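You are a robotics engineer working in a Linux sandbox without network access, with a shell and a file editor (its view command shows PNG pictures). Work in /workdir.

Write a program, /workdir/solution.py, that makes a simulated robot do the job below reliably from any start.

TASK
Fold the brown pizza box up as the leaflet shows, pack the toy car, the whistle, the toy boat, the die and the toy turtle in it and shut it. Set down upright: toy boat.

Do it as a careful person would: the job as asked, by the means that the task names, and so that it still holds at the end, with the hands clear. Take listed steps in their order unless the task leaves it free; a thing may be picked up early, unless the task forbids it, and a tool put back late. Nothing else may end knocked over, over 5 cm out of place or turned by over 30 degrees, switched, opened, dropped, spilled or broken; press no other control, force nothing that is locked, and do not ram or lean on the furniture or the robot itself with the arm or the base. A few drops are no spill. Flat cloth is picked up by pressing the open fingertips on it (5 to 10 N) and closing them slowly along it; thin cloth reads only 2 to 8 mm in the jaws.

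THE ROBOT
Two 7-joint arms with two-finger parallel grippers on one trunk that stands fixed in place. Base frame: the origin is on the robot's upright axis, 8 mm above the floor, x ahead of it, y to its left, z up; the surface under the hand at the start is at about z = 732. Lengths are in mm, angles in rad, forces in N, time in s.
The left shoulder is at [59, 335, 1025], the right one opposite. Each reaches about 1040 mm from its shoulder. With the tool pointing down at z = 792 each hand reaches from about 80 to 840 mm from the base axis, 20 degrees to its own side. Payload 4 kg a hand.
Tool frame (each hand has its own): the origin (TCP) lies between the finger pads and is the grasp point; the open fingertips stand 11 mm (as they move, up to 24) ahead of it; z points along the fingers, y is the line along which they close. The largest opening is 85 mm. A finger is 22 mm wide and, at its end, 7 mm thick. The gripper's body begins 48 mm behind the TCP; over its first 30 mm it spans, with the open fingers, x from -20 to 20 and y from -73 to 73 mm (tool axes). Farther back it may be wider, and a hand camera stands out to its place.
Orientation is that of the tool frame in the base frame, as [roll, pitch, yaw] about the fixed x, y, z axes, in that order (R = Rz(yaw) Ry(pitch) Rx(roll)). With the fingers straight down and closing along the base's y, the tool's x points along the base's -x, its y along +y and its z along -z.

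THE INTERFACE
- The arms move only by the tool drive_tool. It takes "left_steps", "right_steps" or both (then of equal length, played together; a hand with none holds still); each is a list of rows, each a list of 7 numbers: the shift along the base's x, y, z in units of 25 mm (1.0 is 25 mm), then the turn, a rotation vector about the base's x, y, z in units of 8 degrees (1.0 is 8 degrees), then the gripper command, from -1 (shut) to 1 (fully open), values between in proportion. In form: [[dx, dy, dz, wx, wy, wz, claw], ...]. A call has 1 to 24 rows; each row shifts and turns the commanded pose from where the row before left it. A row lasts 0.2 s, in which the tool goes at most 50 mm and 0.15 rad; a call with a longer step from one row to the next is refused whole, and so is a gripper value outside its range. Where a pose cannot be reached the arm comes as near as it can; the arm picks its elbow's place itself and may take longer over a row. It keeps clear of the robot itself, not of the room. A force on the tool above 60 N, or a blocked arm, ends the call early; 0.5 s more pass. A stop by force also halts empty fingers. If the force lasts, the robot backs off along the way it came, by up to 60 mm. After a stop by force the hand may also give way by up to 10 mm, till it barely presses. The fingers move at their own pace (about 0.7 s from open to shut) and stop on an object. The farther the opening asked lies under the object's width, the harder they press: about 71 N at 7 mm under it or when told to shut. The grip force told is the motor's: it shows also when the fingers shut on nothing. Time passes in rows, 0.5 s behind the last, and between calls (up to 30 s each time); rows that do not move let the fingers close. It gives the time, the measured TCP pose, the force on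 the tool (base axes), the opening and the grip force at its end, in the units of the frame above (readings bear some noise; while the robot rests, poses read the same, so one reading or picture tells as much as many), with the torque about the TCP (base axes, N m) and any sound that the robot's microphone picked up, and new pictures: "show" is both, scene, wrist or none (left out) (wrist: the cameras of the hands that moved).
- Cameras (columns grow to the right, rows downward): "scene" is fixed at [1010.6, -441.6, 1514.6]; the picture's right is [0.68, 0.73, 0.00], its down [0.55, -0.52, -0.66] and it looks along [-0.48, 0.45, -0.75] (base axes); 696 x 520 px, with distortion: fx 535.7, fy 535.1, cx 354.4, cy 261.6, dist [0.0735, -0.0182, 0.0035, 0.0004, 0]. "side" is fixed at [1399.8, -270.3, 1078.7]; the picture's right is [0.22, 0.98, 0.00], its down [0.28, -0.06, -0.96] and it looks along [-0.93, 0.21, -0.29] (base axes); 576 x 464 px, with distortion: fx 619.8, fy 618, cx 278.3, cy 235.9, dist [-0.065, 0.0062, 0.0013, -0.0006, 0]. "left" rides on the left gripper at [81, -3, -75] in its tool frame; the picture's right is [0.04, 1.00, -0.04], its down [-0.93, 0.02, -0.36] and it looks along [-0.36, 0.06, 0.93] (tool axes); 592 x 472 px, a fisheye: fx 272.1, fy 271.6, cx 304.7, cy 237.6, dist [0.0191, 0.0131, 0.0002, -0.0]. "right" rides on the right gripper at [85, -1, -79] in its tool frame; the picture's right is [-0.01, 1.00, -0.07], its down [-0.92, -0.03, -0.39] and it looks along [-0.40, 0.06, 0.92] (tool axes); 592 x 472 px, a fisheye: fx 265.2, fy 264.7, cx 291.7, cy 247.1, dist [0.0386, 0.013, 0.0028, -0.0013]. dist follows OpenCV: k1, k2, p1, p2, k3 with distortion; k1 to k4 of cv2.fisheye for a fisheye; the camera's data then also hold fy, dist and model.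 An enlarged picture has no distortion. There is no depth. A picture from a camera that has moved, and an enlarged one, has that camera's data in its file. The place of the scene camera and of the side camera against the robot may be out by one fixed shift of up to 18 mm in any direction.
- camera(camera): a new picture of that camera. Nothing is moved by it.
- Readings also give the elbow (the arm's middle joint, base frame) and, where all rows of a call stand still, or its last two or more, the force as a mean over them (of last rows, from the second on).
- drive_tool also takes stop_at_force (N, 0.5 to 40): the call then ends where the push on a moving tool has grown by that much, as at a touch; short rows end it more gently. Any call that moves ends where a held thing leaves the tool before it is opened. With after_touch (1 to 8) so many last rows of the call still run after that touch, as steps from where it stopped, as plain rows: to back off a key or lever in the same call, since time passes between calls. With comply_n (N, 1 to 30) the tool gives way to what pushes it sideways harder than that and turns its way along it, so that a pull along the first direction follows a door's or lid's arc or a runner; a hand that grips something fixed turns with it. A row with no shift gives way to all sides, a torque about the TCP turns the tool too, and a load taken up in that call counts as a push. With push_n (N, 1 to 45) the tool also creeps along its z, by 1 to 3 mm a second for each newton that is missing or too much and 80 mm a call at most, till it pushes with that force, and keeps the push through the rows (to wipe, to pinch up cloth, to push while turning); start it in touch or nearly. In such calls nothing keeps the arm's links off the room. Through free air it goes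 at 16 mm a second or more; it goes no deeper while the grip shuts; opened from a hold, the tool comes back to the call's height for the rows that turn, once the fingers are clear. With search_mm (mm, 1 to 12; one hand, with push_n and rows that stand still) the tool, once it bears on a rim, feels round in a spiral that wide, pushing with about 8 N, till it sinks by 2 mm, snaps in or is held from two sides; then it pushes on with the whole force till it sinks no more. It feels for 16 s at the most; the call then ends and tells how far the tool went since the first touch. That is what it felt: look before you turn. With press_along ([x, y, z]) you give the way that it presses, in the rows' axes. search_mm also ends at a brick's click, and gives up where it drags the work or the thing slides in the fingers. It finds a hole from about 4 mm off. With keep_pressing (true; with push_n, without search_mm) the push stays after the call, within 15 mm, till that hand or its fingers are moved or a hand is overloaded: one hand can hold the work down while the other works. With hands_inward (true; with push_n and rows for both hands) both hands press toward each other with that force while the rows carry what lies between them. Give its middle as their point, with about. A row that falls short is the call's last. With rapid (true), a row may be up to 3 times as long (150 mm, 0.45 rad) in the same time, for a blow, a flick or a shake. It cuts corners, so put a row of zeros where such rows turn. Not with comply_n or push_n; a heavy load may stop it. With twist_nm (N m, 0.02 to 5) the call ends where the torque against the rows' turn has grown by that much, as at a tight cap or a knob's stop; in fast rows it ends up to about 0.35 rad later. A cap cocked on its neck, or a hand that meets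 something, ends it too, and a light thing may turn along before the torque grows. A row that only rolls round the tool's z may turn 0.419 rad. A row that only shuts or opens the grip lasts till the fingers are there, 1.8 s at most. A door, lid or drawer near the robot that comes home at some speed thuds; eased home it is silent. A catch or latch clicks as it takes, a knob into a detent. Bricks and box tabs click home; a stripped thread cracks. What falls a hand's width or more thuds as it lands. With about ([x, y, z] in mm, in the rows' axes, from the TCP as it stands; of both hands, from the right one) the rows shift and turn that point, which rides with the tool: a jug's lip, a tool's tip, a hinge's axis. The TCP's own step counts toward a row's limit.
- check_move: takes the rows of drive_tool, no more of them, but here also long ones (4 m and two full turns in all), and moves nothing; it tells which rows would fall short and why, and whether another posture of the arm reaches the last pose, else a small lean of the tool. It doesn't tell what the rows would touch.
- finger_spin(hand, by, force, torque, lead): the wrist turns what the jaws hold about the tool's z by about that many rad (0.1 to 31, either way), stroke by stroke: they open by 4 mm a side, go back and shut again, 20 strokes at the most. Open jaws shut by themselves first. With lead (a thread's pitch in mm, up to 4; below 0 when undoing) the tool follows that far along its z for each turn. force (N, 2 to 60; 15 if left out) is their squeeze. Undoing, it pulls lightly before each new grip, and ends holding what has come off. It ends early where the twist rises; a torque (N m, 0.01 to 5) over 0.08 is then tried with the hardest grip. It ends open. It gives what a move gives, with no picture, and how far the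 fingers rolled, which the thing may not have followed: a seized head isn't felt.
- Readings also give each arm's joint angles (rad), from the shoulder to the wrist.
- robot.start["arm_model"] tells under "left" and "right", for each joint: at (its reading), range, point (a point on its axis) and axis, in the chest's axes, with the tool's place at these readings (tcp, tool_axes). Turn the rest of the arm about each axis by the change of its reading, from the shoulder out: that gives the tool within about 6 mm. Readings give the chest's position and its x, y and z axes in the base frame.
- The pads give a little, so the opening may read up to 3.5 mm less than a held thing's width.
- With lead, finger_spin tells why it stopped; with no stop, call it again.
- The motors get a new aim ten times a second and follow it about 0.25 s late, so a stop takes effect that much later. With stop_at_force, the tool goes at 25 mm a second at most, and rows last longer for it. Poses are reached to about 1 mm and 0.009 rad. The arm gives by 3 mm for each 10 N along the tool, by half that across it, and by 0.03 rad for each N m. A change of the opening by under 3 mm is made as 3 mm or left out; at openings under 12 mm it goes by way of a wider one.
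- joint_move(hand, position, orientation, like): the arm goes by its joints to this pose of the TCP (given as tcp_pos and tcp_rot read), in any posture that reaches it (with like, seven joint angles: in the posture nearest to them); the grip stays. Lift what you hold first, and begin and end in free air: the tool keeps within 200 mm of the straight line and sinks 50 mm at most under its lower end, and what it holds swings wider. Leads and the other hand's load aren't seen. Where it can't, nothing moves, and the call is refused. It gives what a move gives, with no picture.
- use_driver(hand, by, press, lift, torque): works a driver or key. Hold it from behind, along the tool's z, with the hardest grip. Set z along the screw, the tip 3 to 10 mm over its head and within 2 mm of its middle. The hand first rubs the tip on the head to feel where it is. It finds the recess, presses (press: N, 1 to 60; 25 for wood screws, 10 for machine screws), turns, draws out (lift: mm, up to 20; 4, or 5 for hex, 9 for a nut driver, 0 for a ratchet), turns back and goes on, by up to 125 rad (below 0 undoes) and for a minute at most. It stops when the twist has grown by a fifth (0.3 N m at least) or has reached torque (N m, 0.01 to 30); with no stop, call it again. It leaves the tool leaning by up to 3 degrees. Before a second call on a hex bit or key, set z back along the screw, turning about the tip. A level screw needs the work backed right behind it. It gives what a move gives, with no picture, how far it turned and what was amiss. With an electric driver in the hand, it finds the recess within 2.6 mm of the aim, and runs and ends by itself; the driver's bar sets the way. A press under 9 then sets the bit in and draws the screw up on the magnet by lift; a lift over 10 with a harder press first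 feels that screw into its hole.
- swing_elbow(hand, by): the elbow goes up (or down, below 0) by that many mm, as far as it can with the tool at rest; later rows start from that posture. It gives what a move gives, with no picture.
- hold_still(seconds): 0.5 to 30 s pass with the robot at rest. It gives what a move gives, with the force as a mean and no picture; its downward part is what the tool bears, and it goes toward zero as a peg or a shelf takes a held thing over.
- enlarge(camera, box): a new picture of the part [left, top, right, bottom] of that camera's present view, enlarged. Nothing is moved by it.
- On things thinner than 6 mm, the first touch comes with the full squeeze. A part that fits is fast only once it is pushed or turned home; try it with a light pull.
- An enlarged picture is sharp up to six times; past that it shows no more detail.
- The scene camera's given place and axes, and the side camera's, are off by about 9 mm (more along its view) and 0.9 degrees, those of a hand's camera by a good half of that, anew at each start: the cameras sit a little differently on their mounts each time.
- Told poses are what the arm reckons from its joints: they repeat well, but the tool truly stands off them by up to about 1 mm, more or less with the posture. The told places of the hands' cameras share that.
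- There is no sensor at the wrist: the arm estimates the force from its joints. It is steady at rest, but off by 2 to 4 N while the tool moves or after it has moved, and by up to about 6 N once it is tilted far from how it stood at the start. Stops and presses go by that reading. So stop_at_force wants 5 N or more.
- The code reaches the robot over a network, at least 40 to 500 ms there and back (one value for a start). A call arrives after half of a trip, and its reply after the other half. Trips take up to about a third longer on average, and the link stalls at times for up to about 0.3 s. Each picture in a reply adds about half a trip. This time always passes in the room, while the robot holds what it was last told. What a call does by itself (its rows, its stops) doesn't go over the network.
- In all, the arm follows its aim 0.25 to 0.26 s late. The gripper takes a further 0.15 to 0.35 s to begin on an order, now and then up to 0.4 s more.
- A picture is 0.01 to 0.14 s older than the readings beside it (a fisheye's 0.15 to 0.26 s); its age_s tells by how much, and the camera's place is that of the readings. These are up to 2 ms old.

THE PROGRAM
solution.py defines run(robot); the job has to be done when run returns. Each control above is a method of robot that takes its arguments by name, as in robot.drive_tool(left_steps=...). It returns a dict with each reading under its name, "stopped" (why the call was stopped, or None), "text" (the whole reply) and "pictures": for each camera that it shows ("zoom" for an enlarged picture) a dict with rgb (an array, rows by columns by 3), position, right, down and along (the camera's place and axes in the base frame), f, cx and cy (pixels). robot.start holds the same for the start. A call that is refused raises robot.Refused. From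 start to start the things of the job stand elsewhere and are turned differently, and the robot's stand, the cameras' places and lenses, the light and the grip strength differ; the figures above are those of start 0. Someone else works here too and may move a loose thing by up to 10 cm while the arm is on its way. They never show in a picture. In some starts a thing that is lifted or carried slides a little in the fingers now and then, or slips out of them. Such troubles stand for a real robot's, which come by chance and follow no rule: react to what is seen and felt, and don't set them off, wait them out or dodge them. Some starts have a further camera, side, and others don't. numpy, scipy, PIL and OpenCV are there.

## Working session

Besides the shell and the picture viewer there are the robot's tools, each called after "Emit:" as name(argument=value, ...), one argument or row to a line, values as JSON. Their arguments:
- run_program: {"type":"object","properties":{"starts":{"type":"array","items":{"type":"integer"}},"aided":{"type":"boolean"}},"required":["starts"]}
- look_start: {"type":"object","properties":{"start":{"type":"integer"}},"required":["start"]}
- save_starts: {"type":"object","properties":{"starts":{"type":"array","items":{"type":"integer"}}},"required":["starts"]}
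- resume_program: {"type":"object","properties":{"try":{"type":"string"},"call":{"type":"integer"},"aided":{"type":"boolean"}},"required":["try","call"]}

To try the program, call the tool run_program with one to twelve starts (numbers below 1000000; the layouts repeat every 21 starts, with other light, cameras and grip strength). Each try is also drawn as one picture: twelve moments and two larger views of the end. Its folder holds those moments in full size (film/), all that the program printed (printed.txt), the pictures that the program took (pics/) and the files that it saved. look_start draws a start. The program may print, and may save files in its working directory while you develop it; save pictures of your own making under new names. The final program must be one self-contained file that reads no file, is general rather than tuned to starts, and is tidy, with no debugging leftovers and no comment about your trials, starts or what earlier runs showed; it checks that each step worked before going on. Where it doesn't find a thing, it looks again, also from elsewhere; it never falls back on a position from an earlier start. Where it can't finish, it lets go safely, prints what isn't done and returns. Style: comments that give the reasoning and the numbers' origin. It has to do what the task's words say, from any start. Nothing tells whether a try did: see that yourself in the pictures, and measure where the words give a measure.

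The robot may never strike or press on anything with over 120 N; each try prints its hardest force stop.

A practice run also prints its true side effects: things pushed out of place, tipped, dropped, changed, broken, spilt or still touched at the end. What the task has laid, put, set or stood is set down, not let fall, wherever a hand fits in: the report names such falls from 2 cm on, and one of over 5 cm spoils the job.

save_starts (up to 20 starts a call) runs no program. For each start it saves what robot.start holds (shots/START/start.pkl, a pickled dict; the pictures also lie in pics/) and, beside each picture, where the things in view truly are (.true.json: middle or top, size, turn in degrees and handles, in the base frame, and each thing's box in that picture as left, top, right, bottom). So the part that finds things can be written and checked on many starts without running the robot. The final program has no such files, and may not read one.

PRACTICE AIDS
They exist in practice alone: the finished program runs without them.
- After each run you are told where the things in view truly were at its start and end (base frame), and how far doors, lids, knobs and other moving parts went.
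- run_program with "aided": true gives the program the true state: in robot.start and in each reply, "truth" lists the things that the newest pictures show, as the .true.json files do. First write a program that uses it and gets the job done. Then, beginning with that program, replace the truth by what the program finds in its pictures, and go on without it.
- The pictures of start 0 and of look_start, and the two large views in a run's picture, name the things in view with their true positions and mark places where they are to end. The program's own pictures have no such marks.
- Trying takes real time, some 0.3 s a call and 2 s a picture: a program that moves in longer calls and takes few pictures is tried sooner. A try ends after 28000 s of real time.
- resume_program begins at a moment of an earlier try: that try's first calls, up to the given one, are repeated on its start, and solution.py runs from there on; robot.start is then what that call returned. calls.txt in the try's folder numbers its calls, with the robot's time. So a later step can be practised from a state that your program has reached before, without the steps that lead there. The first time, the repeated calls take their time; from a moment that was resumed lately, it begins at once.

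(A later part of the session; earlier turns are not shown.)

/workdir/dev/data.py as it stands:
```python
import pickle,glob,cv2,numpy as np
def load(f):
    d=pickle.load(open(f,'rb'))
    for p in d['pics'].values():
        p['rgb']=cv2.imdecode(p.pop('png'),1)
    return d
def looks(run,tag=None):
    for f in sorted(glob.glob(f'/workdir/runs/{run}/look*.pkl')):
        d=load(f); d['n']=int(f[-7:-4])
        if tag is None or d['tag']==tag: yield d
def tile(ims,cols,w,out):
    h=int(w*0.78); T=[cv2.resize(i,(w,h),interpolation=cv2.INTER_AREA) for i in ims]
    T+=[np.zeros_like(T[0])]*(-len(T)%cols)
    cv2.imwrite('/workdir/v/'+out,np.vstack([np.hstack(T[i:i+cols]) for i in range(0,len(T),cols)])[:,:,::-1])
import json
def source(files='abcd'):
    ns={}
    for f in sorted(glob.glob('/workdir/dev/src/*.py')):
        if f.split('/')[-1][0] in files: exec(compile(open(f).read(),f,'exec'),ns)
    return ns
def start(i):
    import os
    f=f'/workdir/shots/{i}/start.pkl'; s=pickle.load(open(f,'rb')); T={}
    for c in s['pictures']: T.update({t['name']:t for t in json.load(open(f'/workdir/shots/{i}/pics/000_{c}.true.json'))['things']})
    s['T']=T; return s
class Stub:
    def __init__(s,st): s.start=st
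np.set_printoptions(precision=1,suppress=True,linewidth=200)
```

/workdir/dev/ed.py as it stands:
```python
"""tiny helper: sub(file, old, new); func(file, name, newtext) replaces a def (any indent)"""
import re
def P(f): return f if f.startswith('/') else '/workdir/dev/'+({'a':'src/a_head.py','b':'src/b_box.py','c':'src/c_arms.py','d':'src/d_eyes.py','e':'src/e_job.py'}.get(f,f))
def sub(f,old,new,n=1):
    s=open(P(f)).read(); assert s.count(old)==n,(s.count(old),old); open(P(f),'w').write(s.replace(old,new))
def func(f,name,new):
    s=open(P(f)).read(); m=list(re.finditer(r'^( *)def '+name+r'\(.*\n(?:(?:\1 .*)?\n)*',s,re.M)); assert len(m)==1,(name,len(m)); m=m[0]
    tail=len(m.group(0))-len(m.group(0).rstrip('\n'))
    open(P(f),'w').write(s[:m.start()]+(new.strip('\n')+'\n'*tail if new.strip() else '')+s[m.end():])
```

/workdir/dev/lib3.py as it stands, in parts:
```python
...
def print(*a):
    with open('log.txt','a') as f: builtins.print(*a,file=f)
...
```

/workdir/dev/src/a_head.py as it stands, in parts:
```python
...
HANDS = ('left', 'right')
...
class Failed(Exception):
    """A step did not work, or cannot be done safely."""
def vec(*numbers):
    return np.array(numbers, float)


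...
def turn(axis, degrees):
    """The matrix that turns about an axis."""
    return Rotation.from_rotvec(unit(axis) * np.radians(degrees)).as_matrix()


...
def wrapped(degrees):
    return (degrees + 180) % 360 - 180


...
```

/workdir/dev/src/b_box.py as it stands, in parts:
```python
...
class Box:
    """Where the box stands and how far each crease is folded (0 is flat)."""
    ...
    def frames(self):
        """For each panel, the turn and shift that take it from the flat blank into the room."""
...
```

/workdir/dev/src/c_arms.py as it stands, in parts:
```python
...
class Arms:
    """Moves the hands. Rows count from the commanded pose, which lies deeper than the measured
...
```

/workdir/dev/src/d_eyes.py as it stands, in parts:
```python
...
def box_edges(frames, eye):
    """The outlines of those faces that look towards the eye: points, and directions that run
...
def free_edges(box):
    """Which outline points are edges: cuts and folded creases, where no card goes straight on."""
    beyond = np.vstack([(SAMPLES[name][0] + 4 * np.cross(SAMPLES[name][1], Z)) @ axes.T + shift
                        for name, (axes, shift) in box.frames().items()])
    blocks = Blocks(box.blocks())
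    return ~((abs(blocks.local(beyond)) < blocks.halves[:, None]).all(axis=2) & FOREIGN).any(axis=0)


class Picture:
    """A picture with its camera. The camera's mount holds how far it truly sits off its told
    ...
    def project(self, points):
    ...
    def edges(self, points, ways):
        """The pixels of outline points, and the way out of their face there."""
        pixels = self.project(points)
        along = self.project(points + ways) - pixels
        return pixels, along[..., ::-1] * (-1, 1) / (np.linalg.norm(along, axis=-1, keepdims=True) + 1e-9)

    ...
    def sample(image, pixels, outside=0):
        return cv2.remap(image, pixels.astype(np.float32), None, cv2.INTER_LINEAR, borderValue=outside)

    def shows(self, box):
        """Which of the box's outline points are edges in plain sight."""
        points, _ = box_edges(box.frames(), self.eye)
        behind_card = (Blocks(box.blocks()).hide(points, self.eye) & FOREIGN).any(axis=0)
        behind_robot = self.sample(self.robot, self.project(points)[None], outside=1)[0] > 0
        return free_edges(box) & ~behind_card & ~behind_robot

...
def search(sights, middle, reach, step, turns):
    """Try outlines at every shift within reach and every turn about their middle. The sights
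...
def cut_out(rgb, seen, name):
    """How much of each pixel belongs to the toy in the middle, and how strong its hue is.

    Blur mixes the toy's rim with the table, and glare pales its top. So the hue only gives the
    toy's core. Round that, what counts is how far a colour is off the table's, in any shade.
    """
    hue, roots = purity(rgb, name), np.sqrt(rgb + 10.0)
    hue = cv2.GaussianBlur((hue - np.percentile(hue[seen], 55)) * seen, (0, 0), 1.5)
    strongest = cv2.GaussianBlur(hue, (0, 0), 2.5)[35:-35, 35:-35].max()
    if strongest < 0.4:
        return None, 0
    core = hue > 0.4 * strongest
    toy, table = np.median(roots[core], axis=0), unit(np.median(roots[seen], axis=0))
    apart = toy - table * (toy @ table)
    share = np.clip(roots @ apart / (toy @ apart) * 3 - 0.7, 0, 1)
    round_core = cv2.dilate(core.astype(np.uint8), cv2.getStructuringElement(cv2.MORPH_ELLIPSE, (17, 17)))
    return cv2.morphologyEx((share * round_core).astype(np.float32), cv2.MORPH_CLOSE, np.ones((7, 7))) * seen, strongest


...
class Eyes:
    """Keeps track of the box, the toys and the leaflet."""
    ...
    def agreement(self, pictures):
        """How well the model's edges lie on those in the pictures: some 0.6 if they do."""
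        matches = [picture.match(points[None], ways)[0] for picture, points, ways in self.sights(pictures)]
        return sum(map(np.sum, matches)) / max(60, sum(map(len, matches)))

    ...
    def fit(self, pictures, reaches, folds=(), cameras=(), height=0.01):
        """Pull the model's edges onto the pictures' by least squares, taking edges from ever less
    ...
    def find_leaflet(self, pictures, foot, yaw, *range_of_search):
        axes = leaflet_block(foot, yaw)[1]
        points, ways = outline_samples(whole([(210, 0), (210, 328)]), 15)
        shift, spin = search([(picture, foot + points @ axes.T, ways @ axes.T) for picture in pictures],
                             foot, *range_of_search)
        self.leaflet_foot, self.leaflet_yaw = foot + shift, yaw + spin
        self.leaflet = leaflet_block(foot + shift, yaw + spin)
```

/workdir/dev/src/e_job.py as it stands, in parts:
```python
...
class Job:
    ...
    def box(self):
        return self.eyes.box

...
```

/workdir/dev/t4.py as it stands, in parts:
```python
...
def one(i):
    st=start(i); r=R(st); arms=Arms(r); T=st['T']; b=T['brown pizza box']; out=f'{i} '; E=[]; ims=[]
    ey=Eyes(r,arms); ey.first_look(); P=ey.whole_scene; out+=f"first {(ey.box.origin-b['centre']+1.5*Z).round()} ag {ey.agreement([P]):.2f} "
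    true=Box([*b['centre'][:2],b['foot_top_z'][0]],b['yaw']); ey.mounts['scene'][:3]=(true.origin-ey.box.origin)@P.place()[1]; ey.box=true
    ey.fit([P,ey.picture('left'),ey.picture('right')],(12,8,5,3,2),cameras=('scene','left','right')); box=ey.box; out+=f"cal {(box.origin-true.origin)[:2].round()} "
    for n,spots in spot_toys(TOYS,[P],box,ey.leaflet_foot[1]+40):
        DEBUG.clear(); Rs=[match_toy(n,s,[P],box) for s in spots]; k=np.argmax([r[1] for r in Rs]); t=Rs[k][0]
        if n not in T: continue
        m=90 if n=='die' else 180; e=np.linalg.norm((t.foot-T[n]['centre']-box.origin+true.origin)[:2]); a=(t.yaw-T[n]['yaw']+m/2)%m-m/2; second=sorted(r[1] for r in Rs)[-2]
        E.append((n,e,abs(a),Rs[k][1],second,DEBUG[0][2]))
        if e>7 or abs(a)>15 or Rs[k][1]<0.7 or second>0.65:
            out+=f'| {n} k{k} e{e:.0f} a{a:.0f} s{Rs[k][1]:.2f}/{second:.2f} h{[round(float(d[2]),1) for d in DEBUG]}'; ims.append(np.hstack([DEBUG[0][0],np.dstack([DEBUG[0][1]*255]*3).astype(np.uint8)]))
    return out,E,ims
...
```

View /workdir/v/m1.png

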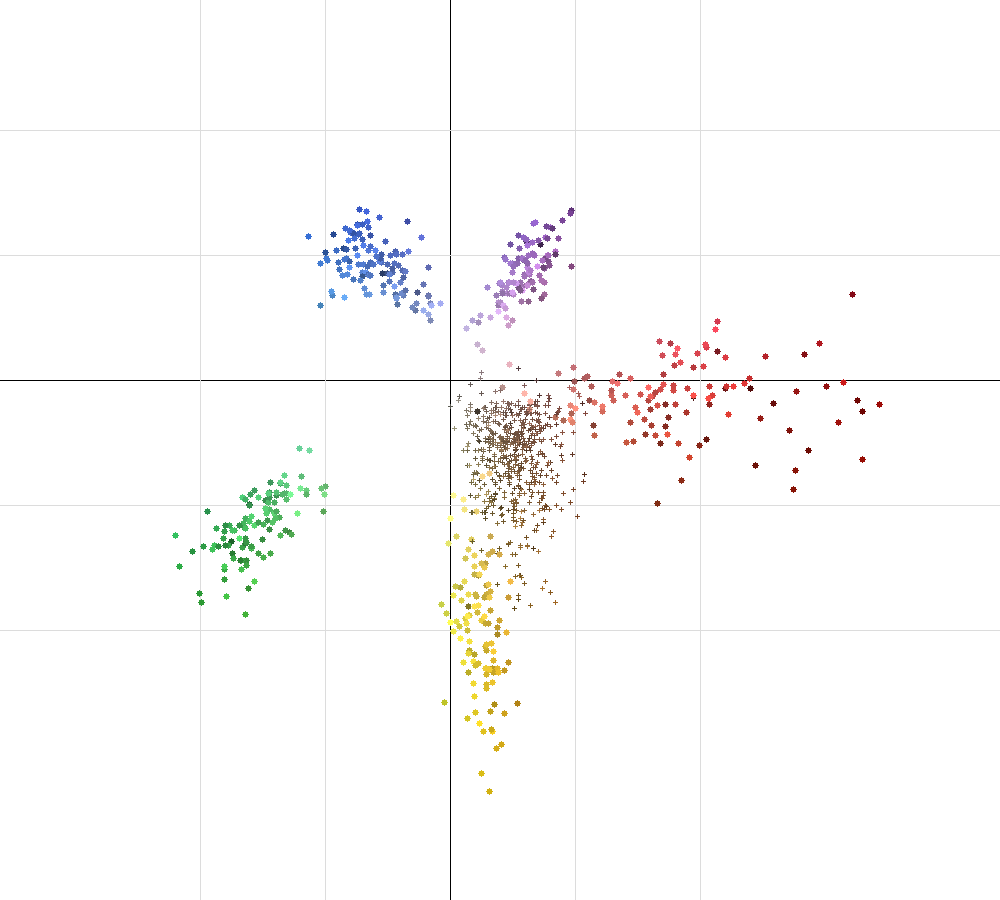

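```bash
cd /workdir/dev && cat >> data.py <<'E'
def overlay(P,box=None,ns=None):
    im=P.data['rgb'].copy(); cv2.drawContours(im,cv2.findContours(P.robot,cv2.RETR_LIST,cv2.CHAIN_APPROX_NONE)[0],-1,(0,255,255),1)
    if box is not None:
        v=P.shows(box)
        for u in P.project(ns['box_edges'](box.frames(),P.eye)[0][v]): cv2.circle(im,tuple((u*8).round().astype(int).tolist()),8,(0,0,255),-1,cv2.LINE_AA,3)
    return im
E
cat > t3.py <<'E'
from data import *
globals().update(source())
ims=[]
for i in (16,19,36,0):
    st=start(i); arms=Arms(Stub(st)); mounts={c:np.zeros(6) for c in ('left','right','scene','side')}
    ims.append(overlay(Picture('scene',st['pictures']['scene'],arms,mounts)))
tile(ims,2,560,'m1.png')
E
python3 t3.py
```

```text
(no output)
```

View /workdir/v/m1.png

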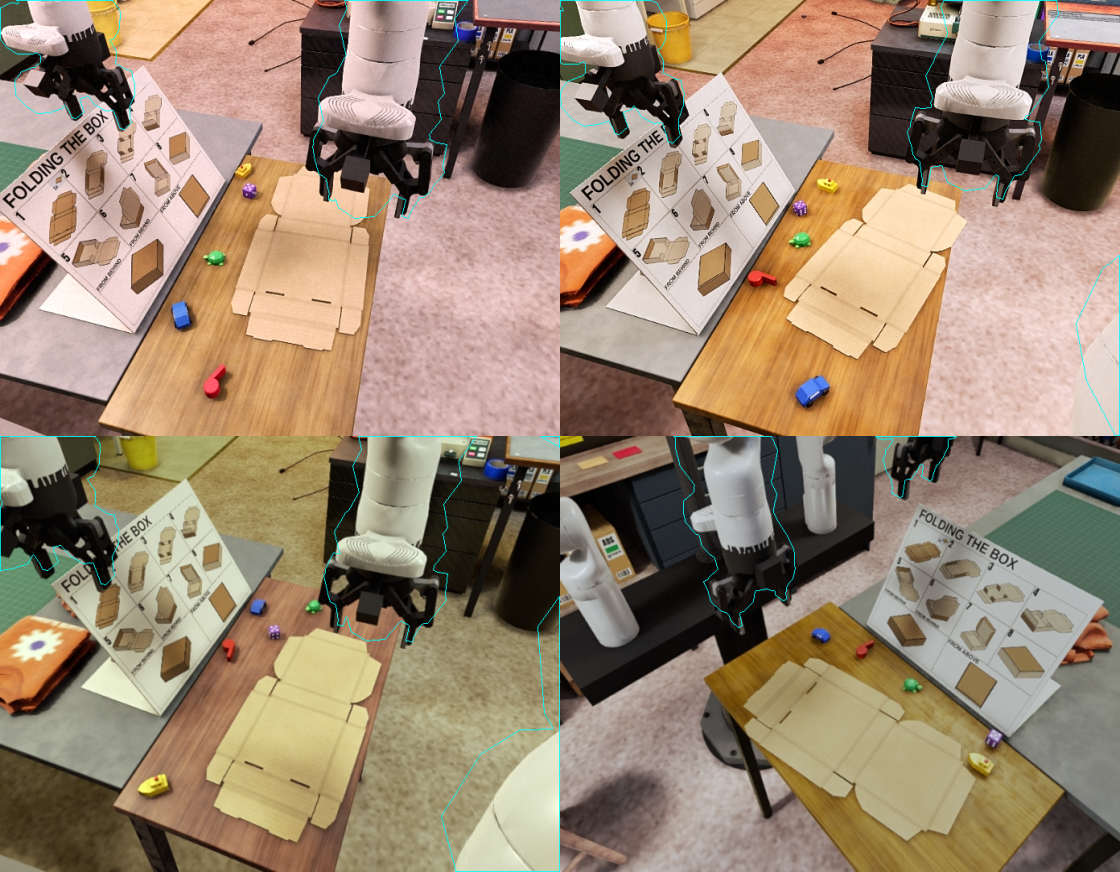

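```bash
cd /workdir/dev && python3 - <<'E'
from ed import *
func('d','first_look','''
    def first_look(self):
        """Find the flat blank anywhere in front of the robot, and the leaflet to the left of it.
        The table's height is only roughly known yet, so the best match for each eighth of a turn
        is fitted before one is chosen."""
        pictures = {camera: self.picture(camera) for camera in self.mounts}
        self.whole_scene, self.views = pictures['scene'], []
        flat = Box(vec(560, -80, 735), 0)
        outline = [part[free_edges(flat)][::3] for part in box_edges(flat.frames(), 2000 * Z)]
        for picture in (pictures[camera] for camera in ('scene', *HANDS)):
            found = {}
            for turns in np.arange(-180, 180, 3.75).reshape(8, -1):
                shift, yaw = search([(picture, *outline)], flat.origin, 264, 12, turns)
                self.box = Box(flat.origin + shift, yaw)
                self.fit([picture], (12, 8, 5, 3), height=10)
                found[self.agreement([picture])] = self.box
            self.box = found[max(found)]
            self.second = sorted(found)[-2]  #DEV
            if max(found) > 0.6:
                return self.find_leaflet(pictures.values(), self.box.origin + 240 * Y, 0, 192, 16, range(-24, 25, 3))
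        self.box = None
        raise Failed('the flat box is not to be seen')
''')
E
sed -i 's/ag {ey.agreement(\[P\]):.2f} /ag {ey.agreement([P]):.2f}\/{ey.second:.2f} /' t4.py; time OMP_NUM_THREADS=1 python3 t4.py | tail -29
```

```text
16 first [ 5. 10. -8.] ag 0.89/0.26 cal [-4. -5.] | toy boat k0 e7 a-5 s0.76/0.69 h[4.4, 1.5, 1.5, 0.5]
17 first [ 13.  -6. -15.] ag 0.82/0.35 cal [-6. -5.] | toy boat k0 e8 a4 s0.69/0.42 h[5.0, 1.2, 1.4]
18 first [10. 12. 17.] ag 0.91/0.91 cal [-5. -2.] 
19 first [  2.   6. -13.] ag 0.84/0.29 cal [ 0. -1.] | whistle k0 e2 a4 s0.85/0.71 h[6.8, 0.5, 0.7, 1.1]| toy boat k0 e8 a15 s0.81/0.56 h[6.5, 0.8, 0.8, 1.8]
20 first [ -4.  -3. -18.] ag 0.87/0.28 cal [ 7. -1.] | toy boat k0 e2 a-3 s0.87/0.84 h[5.7, 0.5, 0.7, 0.7]
21 first [ -8. -10.   2.] ag 0.91/0.30 cal [3. 2.] | toy boat k0 e8 a5 s0.75/0.38 h[4.3, 1.3, 1.3, 1.2]
22 first [  4. -14. -29.] ag 0.70/0.30 cal [-7.  2.] | toy boat k0 e6 a3 s0.82/0.78 h[6.3, 0.5, 0.6]
23 first [ 0.  2. -9.] ag 0.15/0.27 cal [ 2. -1.] | toy car k0 e17 a-9 s0.74/0.00 h[3.4]| whistle k0 e20 a0 s0.92/0.82 h[7.8, 6.6, 1.8]| toy boat k0 e19 a-5 s0.74/0.37 h[5.0, 0.7, 0.6]| die k0 e19 a2 s0.92/0.00 h[3.7]| toy turtle k0 e12 a2 s0.84/0.00 h[4.5]
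24 first [-16. -15. -13.] ag 0.79/0.28 cal [-7.  1.] | toy boat k2 e174 a-44 s0.67/0.66 h[4.2, 1.3, 1.0]
25 first [ 30.   8. -10.] ag 0.87/0.34 cal [-4. -1.] | whistle k0 e1 a1 s0.91/0.78 h[5.9, 5.5, 0.8, 0.6]
26 first [  2. -11. -12.] ag 0.82/0.31 cal [-4.  2.] 
27 first [-9.  0.  4.] ag 0.90/0.31 cal [-0.  5.] | toy car k0 e0 a19 s0.79/0.00 h[4.1]
28 first [ 0. 13.  7.] ag 0.92/0.92 cal [-0.  2.] | toy boat k0 e2 a4 s0.78/0.72 h[6.8, 0.9, 0.8]
29 first [ 10.   3. -17.] ag 0.88/0.31 cal [3. 2.] | whistle k2 e654 a76 s0.69/0.54 h[6.2, 2.6, 2.1, 2.2]| toy boat k0 e3 a1 s0.64/0.63 h[4.9, 1.5]
30 first [20. -2. -8.] ag 0.93/0.26 cal [ 1. -1.] 
31 first [12. 24. -4.] ag 0.91/0.42 cal [-2. -0.] | toy car k1 e4 a4 s0.85/0.82 h[4.8, 4.4, 0.9, 0.8]
32 first [ -5. -12.  -0.] ag 0.86/0.30 cal [ 2. -1.] | toy car k0 e3 a3 s0.90/0.78 h[4.2, 3.9]
33 first [ -1. -12.  -6.] ag 0.82/0.82 cal [-4. -2.] | whistle k0 e5 a1 s0.48/0.41 h[6.5, 1.4]
34 first [ 15. -21.  -3.] ag 0.88/0.28 cal [2. 2.] 
35 first [-1.  7. -5.] ag 0.85/0.85 cal [-5. -3.] | toy boat k0 e8 a-7 s0.74/0.38 h[5.2, 3.0, 1.2, 1.9]
36 first [-7.  4. -9.] ag 0.93/0.39 cal [-5.  2.] | whistle k0 e1 a-4 s0.83/0.76 h[4.5, 1.0, 4.4, 1.2]
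37 first [13.  6. -1.] ag 0.93/0.27 cal [-4. -3.] | toy boat k0 e7 a7 s0.68/0.39 h[3.6, 1.3, 1.2, 1.2]
38 first [11. -0.  5.] ag 0.92/0.38 cal [ 1. -0.] | whistle k0 e3 a-4 s0.84/0.68 h[5.0, 4.4]| toy boat k0 e6 a-2 s0.70/0.53 h[3.4, 1.5, 1.1]
39 first [ 7. -1.  2.] ag 0.86/0.86 cal [ 1. -1.] 
toy car [ 1.    1.41  3.64  1.9   4.   13.1   0.79  0.85  0.9   0.    0.    0.64  3.28  3.93  4.72]
whistle [0.9  1.41 3.38 0.9  2.   4.   0.79 0.87 0.91 0.26 0.51 0.71 4.36 6.2  7.15]
toy boat [2.15 3.16 9.28 1.   4.   7.   0.68 0.82 0.89 0.26 0.43 0.71 4.13 5.31 6.67]
die [1.   2.24 3.64 1.   3.   8.   0.76 0.89 0.91 0.   0.   0.04 2.52 3.23 3.76]
toy turtle [1.   1.41 3.06 0.   2.   3.   0.79 0.84 0.88 0.   0.   0.   3.09 3.89 4.69]
real	1m1.778s
user	1m58.705s
sys	0m1.789s
```

View /workdir/v/m1.png

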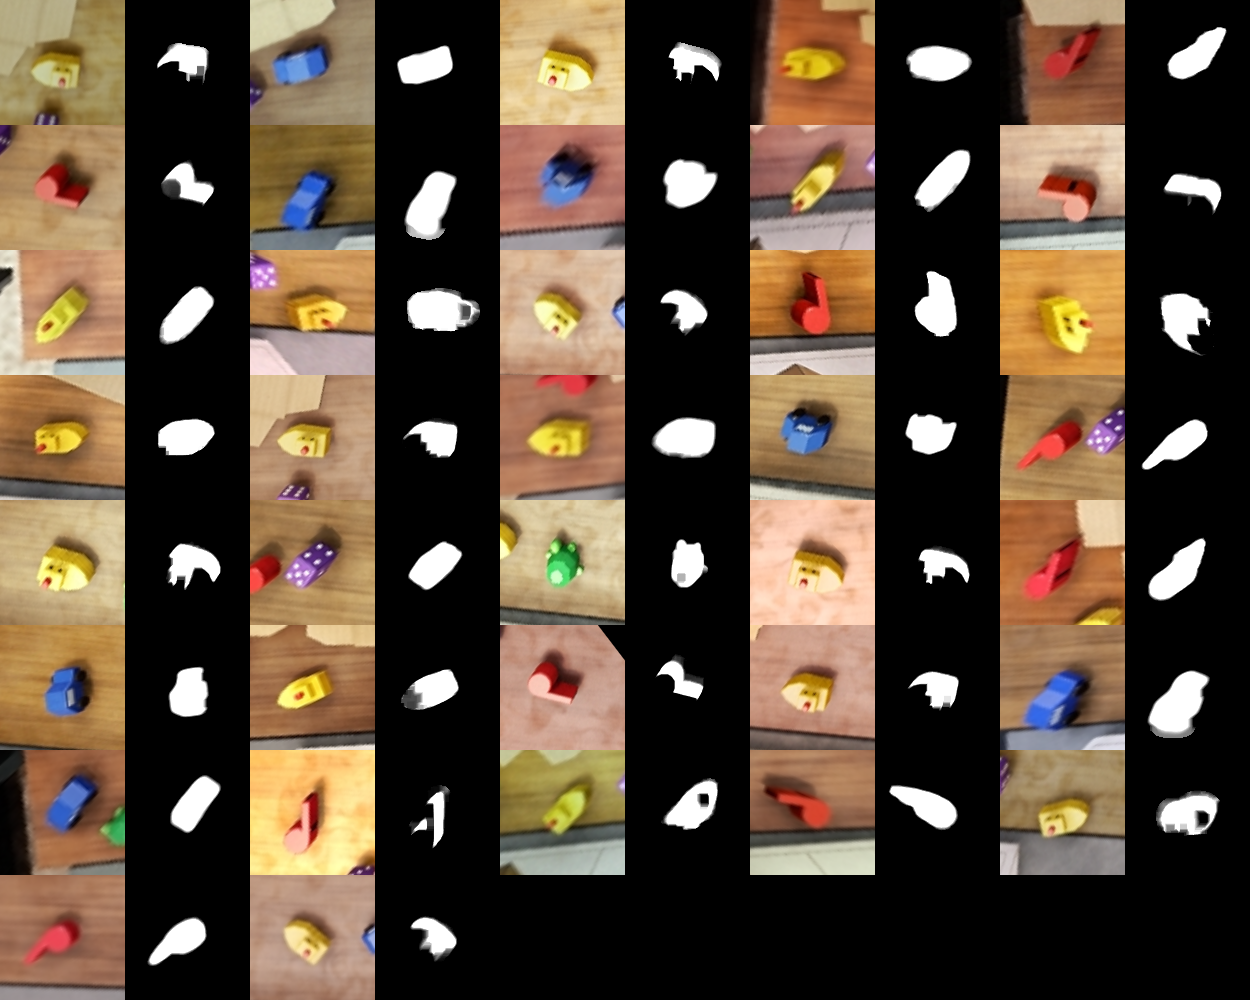

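```bash
cd /workdir/dev && python3 - <<'E'
from ed import *
sub('d',"share = np.clip(roots @ apart / (toy @ apart) * 3 - 0.7, 0, 1)","share = np.clip(np.maximum(3 * roots @ apart / (toy @ apart), 4.5 * hue / strongest) - 0.7, 0, 1)")
E
cat > t3.py <<'E'
from data import *
ns=source(); globals().update(ns)
class R(Stub):
    def camera(s,camera): return dict(pictures={camera:s.start['pictures'][camera]})
ims=[]
for i,sh in ((23,(8,-23)),(22,(22,-20))):
    st=start(i); r=R(st); arms=Arms(r); ey=Eyes(r,arms); P=ey.picture('scene'); b=st['T']['brown pizza box']
    ey.box=Box([*np.add(b['centre'][:2],sh),738],b['yaw']); ey.fit([P],(12,8,5,3),height=10); print(ey.agreement([P]),ey.box.origin-b['centre']); ims.append(overlay(P,ey.box,ns))
tile(ims,2,696,'m1.png')
E
python3 t3.py
```

```text
0.8579602360718834 [ -4.7 -15.  -16.3]
0.7102442296970417 [  4.3 -13.5 -31.8]
```

View /workdir/v/m1.png

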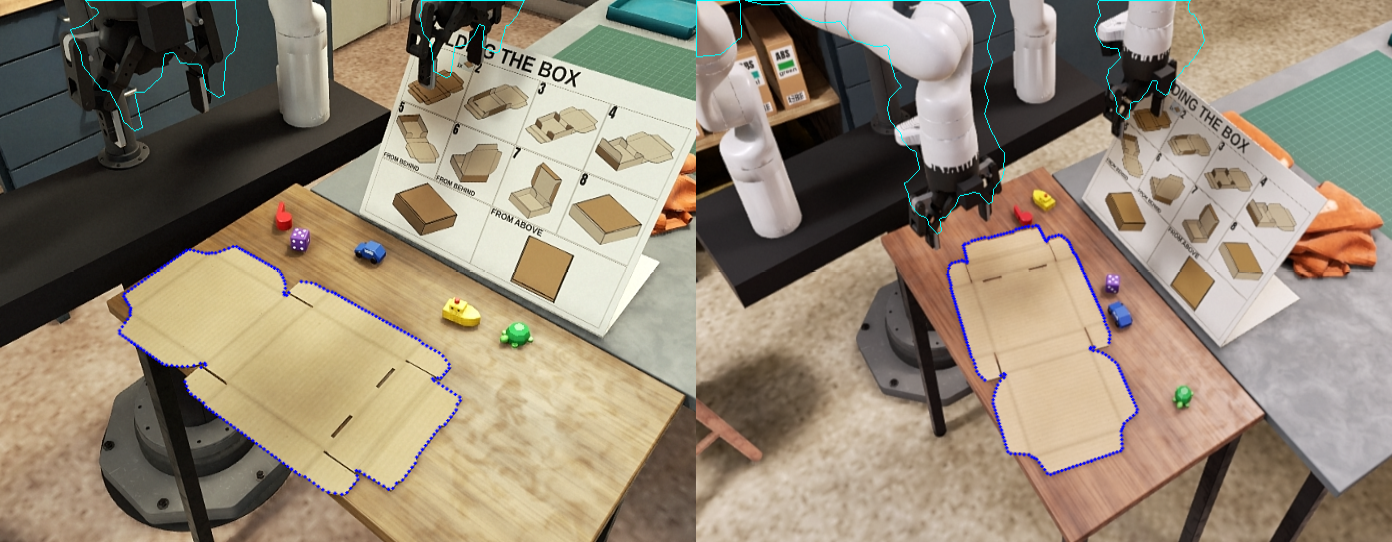

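```bash
cd /workdir/dev && cat > t3.py <<'E'
from data import *
ns=source(); globals().update(ns)
def one(i):
    st=start(i); arms=Arms(Stub(st)); mounts={c:np.zeros(6) for c in ('left','right','scene','side')}; b=st['T']['brown pizza box']; out=[]
    P=Picture('scene',st['pictures']['scene'],arms,mounts); flat=Box(vec(560,-80,735),0)
    pts,w=[p[free_edges(flat)][::3] for p in box_edges(flat.frames(),2000*Z)]
    steps=np.arange(-264,265,12); sh=np.array(list(itertools.product(steps,steps,[0])),float); yaws=np.arange(-180,180,3.75)
    px=[P.edges((pts-flat.origin)@turn(Z,a).T+flat.origin+sh[:,None],w@turn(Z,a).T) for a in yaws]
    good=(abs(wrapped(yaws-b['yaw']))<6)[:,None]&(np.linalg.norm((flat.origin+sh-b['centre'])[:,:2],axis=1)<50)
    k=P.data['f']/np.linalg.norm(flat.origin-P.eye); G=lambda im,s: cv2.GaussianBlur(im,(0,0),s*k); g=P.grains[0]
    def tensor(s,t):
        L=G(P.logs,s); dx,dy=(cv2.Sobel(L,cv2.CV_32F,*o,scale=1/8) for o in ((1,0),(0,1)))
        return np.dstack([(dx*dx-dy*dy).sum(2),2*(dx*dy).sum(2)])/((dx*dx+dy*dy).sum(2,keepdims=True)+t*t)*(P.robot[...,None]==0)
    for im in (G(g,6),G(g,6)-G(g,18),G(g,6)-.7*G(g,15),G(g,8)-G(g,20),G(tensor(3,.02),5)):
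        S=np.array([(lambda s,n:(s[...,0]*(n[...,0]**2-n[...,1]**2)+s[...,1]*2*n[...,0]*n[...,1]).sum(1))(P.sample(im.astype(np.float32),p),n) for p,n in px]); out.append(S[good].max()/S[~good].max())
    for s,t in ((5,.01),(7,.006)):
        L=G(P.logs.mean(2),s); d=np.dstack([cv2.Sobel(L,cv2.CV_32F,*o,scale=k/8) for o in ((1,0),(0,1))]); d=d/np.sqrt((d*d).sum(2,keepdims=True)+t*t)*(P.robot[...,None]==0)
        S=np.array([-(P.sample(d.astype(np.float32),p)*n).sum((1,2)) for p,n in px]); out.append(S[good].max()/S[~good].max())
    return out
from multiprocessing import Pool
np.set_printoptions(precision=2)
with Pool(2) as p: R=np.array(p.map(one,range(40)))
print(np.sort(R,0)[[0,1,2,4,8,20]])
E
OMP_NUM_THREADS=1 python3 t3.py
```

```text
[[0.99 0.99 1.05 1.07 1.17 1.16 1.14]
 [1.02 1.24 1.18 1.18 1.29 1.19 1.16]
 [1.1  1.27 1.2  1.2  1.31 1.25 1.17]
 [1.14 1.29 1.25 1.21 1.38 1.29 1.2 ]
 [1.22 1.41 1.36 1.33 1.43 1.38 1.24]
 [1.36 1.64 1.59 1.54 1.57 1.55 1.38]]
```

```bash
cd /workdir && ls -la . dev dev/src && wc dev/src/*.py && cat mk.sh
```

```text
.:
total 128
drwxr-xr-x  8 agent agent  4096 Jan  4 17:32 .
drwxr-xr-x 22 root  root   4096 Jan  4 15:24 ..
drwxr-xr-x  3 agent agent  4096 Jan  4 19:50 dev
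-rwxr-xr-x  1 agent agent   496 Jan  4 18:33 mk.sh
drwxr-xr-x  2 agent agent  4096 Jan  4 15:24 pics
drwxr-xr-x 38 agent agent  4096 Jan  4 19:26 runs
drwxr-xr-x 42 agent agent  4096 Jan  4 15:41 shots
-rwxr-xr-x  1 agent agent   306 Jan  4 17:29 show.sh
-rw-r--r--  1 agent agent 75935 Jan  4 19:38 solution.py
drwxr-xr-x  3 agent agent  4096 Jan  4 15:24 start0
-rw-r--r--  1 agent agent   851 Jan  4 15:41 tools_montage.py
drwxr-xr-x  2 agent agent  4096 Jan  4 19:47 v

dev:
total 156
drwxr-xr-x 3 agent agent  4096 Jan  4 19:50 .
drwxr-xr-x 8 agent agent  4096 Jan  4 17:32 ..
-rw-r--r-- 1 agent agent  1568 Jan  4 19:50 data.py
-rw-r--r-- 1 agent agent  8687 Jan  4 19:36 debug.py
-rw-r--r-- 1 agent agent   726 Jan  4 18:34 ed.py
-rw-r--r-- 1 agent agent  3625 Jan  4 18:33 fake.py
-rw-r--r-- 1 agent agent   969 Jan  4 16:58 kin.py
-rw-r--r-- 1 agent agent  1201 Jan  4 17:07 layouts.py
-rw-r--r-- 1 agent agent  7043 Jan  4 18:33 layouts_const.py
-rw-r--r-- 1 agent agent  1441 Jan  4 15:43 lib0.py
-rw-r--r-- 1 agent agent  5610 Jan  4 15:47 lib1.py
-rw-r--r-- 1 agent agent 10130 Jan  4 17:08 lib2.py
-rw-r--r-- 1 agent agent 12177 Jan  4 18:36 lib3.py
-rw-r--r-- 1 agent agent     0 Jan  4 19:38 main.py
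-rw-r--r-- 1 agent agent   909 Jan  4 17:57 main_029.py
-rw-r--r-- 1 agent agent  1131 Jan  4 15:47 ortho.py
-rw-r--r-- 1 agent agent  1547 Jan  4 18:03 plot_layouts.py
drwxr-xr-x 2 agent agent  4096 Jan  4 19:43 src
-rw-r--r-- 1 agent agent  5347 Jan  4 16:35 steps1.py
-rw-r--r-- 1 agent agent  3353 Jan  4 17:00 steps2.py
-rw-r--r-- 1 agent agent  8875 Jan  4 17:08 steps3.py
-rw-r--r-- 1 agent agent 13448 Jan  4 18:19 steps4.py
-rw-r--r-- 1 agent agent  2105 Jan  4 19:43 t1.py
-rw-r--r-- 1 agent agent  1191 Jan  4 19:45 t2.py
-rw-r--r-- 1 agent agent  1861 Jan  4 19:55 t3.py
-rw-r--r-- 1 agent agent  1875 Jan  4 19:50 t4.py

dev/src:
total 100
drwxr-xr-x 2 agent agent  4096 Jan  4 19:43 .
drwxr-xr-x 3 agent agent  4096 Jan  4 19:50 ..
-rw-r--r-- 1 agent agent  2328 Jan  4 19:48 a_head.py
-rw-r--r-- 1 agent agent  5878 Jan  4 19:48 b_box.py
-rw-r--r-- 1 agent agent 16785 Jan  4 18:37 c_arms.py
-rw-r--r-- 1 agent agent 18184 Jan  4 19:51 d_eyes.py
-rw-r--r-- 1 agent agent 37039 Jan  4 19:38 e_job.py
   75   326  2328 dev/src/a_head.py
  128   832  5878 dev/src/b_box.py
  337  2071 16785 dev/src/c_arms.py
  340  2228 18184 dev/src/d_eyes.py
  701  4733 37039 dev/src/e_job.py
 1581 10190 80214 total
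#!/bin/bash
# mk.sh [-]: dev build = src + debug + main (stdin text with '-').  env: EYES=true uses the truth; STATE=runs/x/stateNNN.pkl embeds a resume state
[ "$1" = "-" ] && cat > dev/main.py
cat dev/src/*.py dev/debug.py dev/layouts_const.py > solution.py
[ "$EYES" = true ] && echo "Eyes=TrueEyes" >> solution.py
[ -n "$STATE" ] && python3 -c "import sys;f=sys.argv[1];print('STATE=',open(f,'rb').read());print('STATE_N=',int(f[-7:-4]))" $STATE >> solution.py
cat dev/main.py >> solution.py
```

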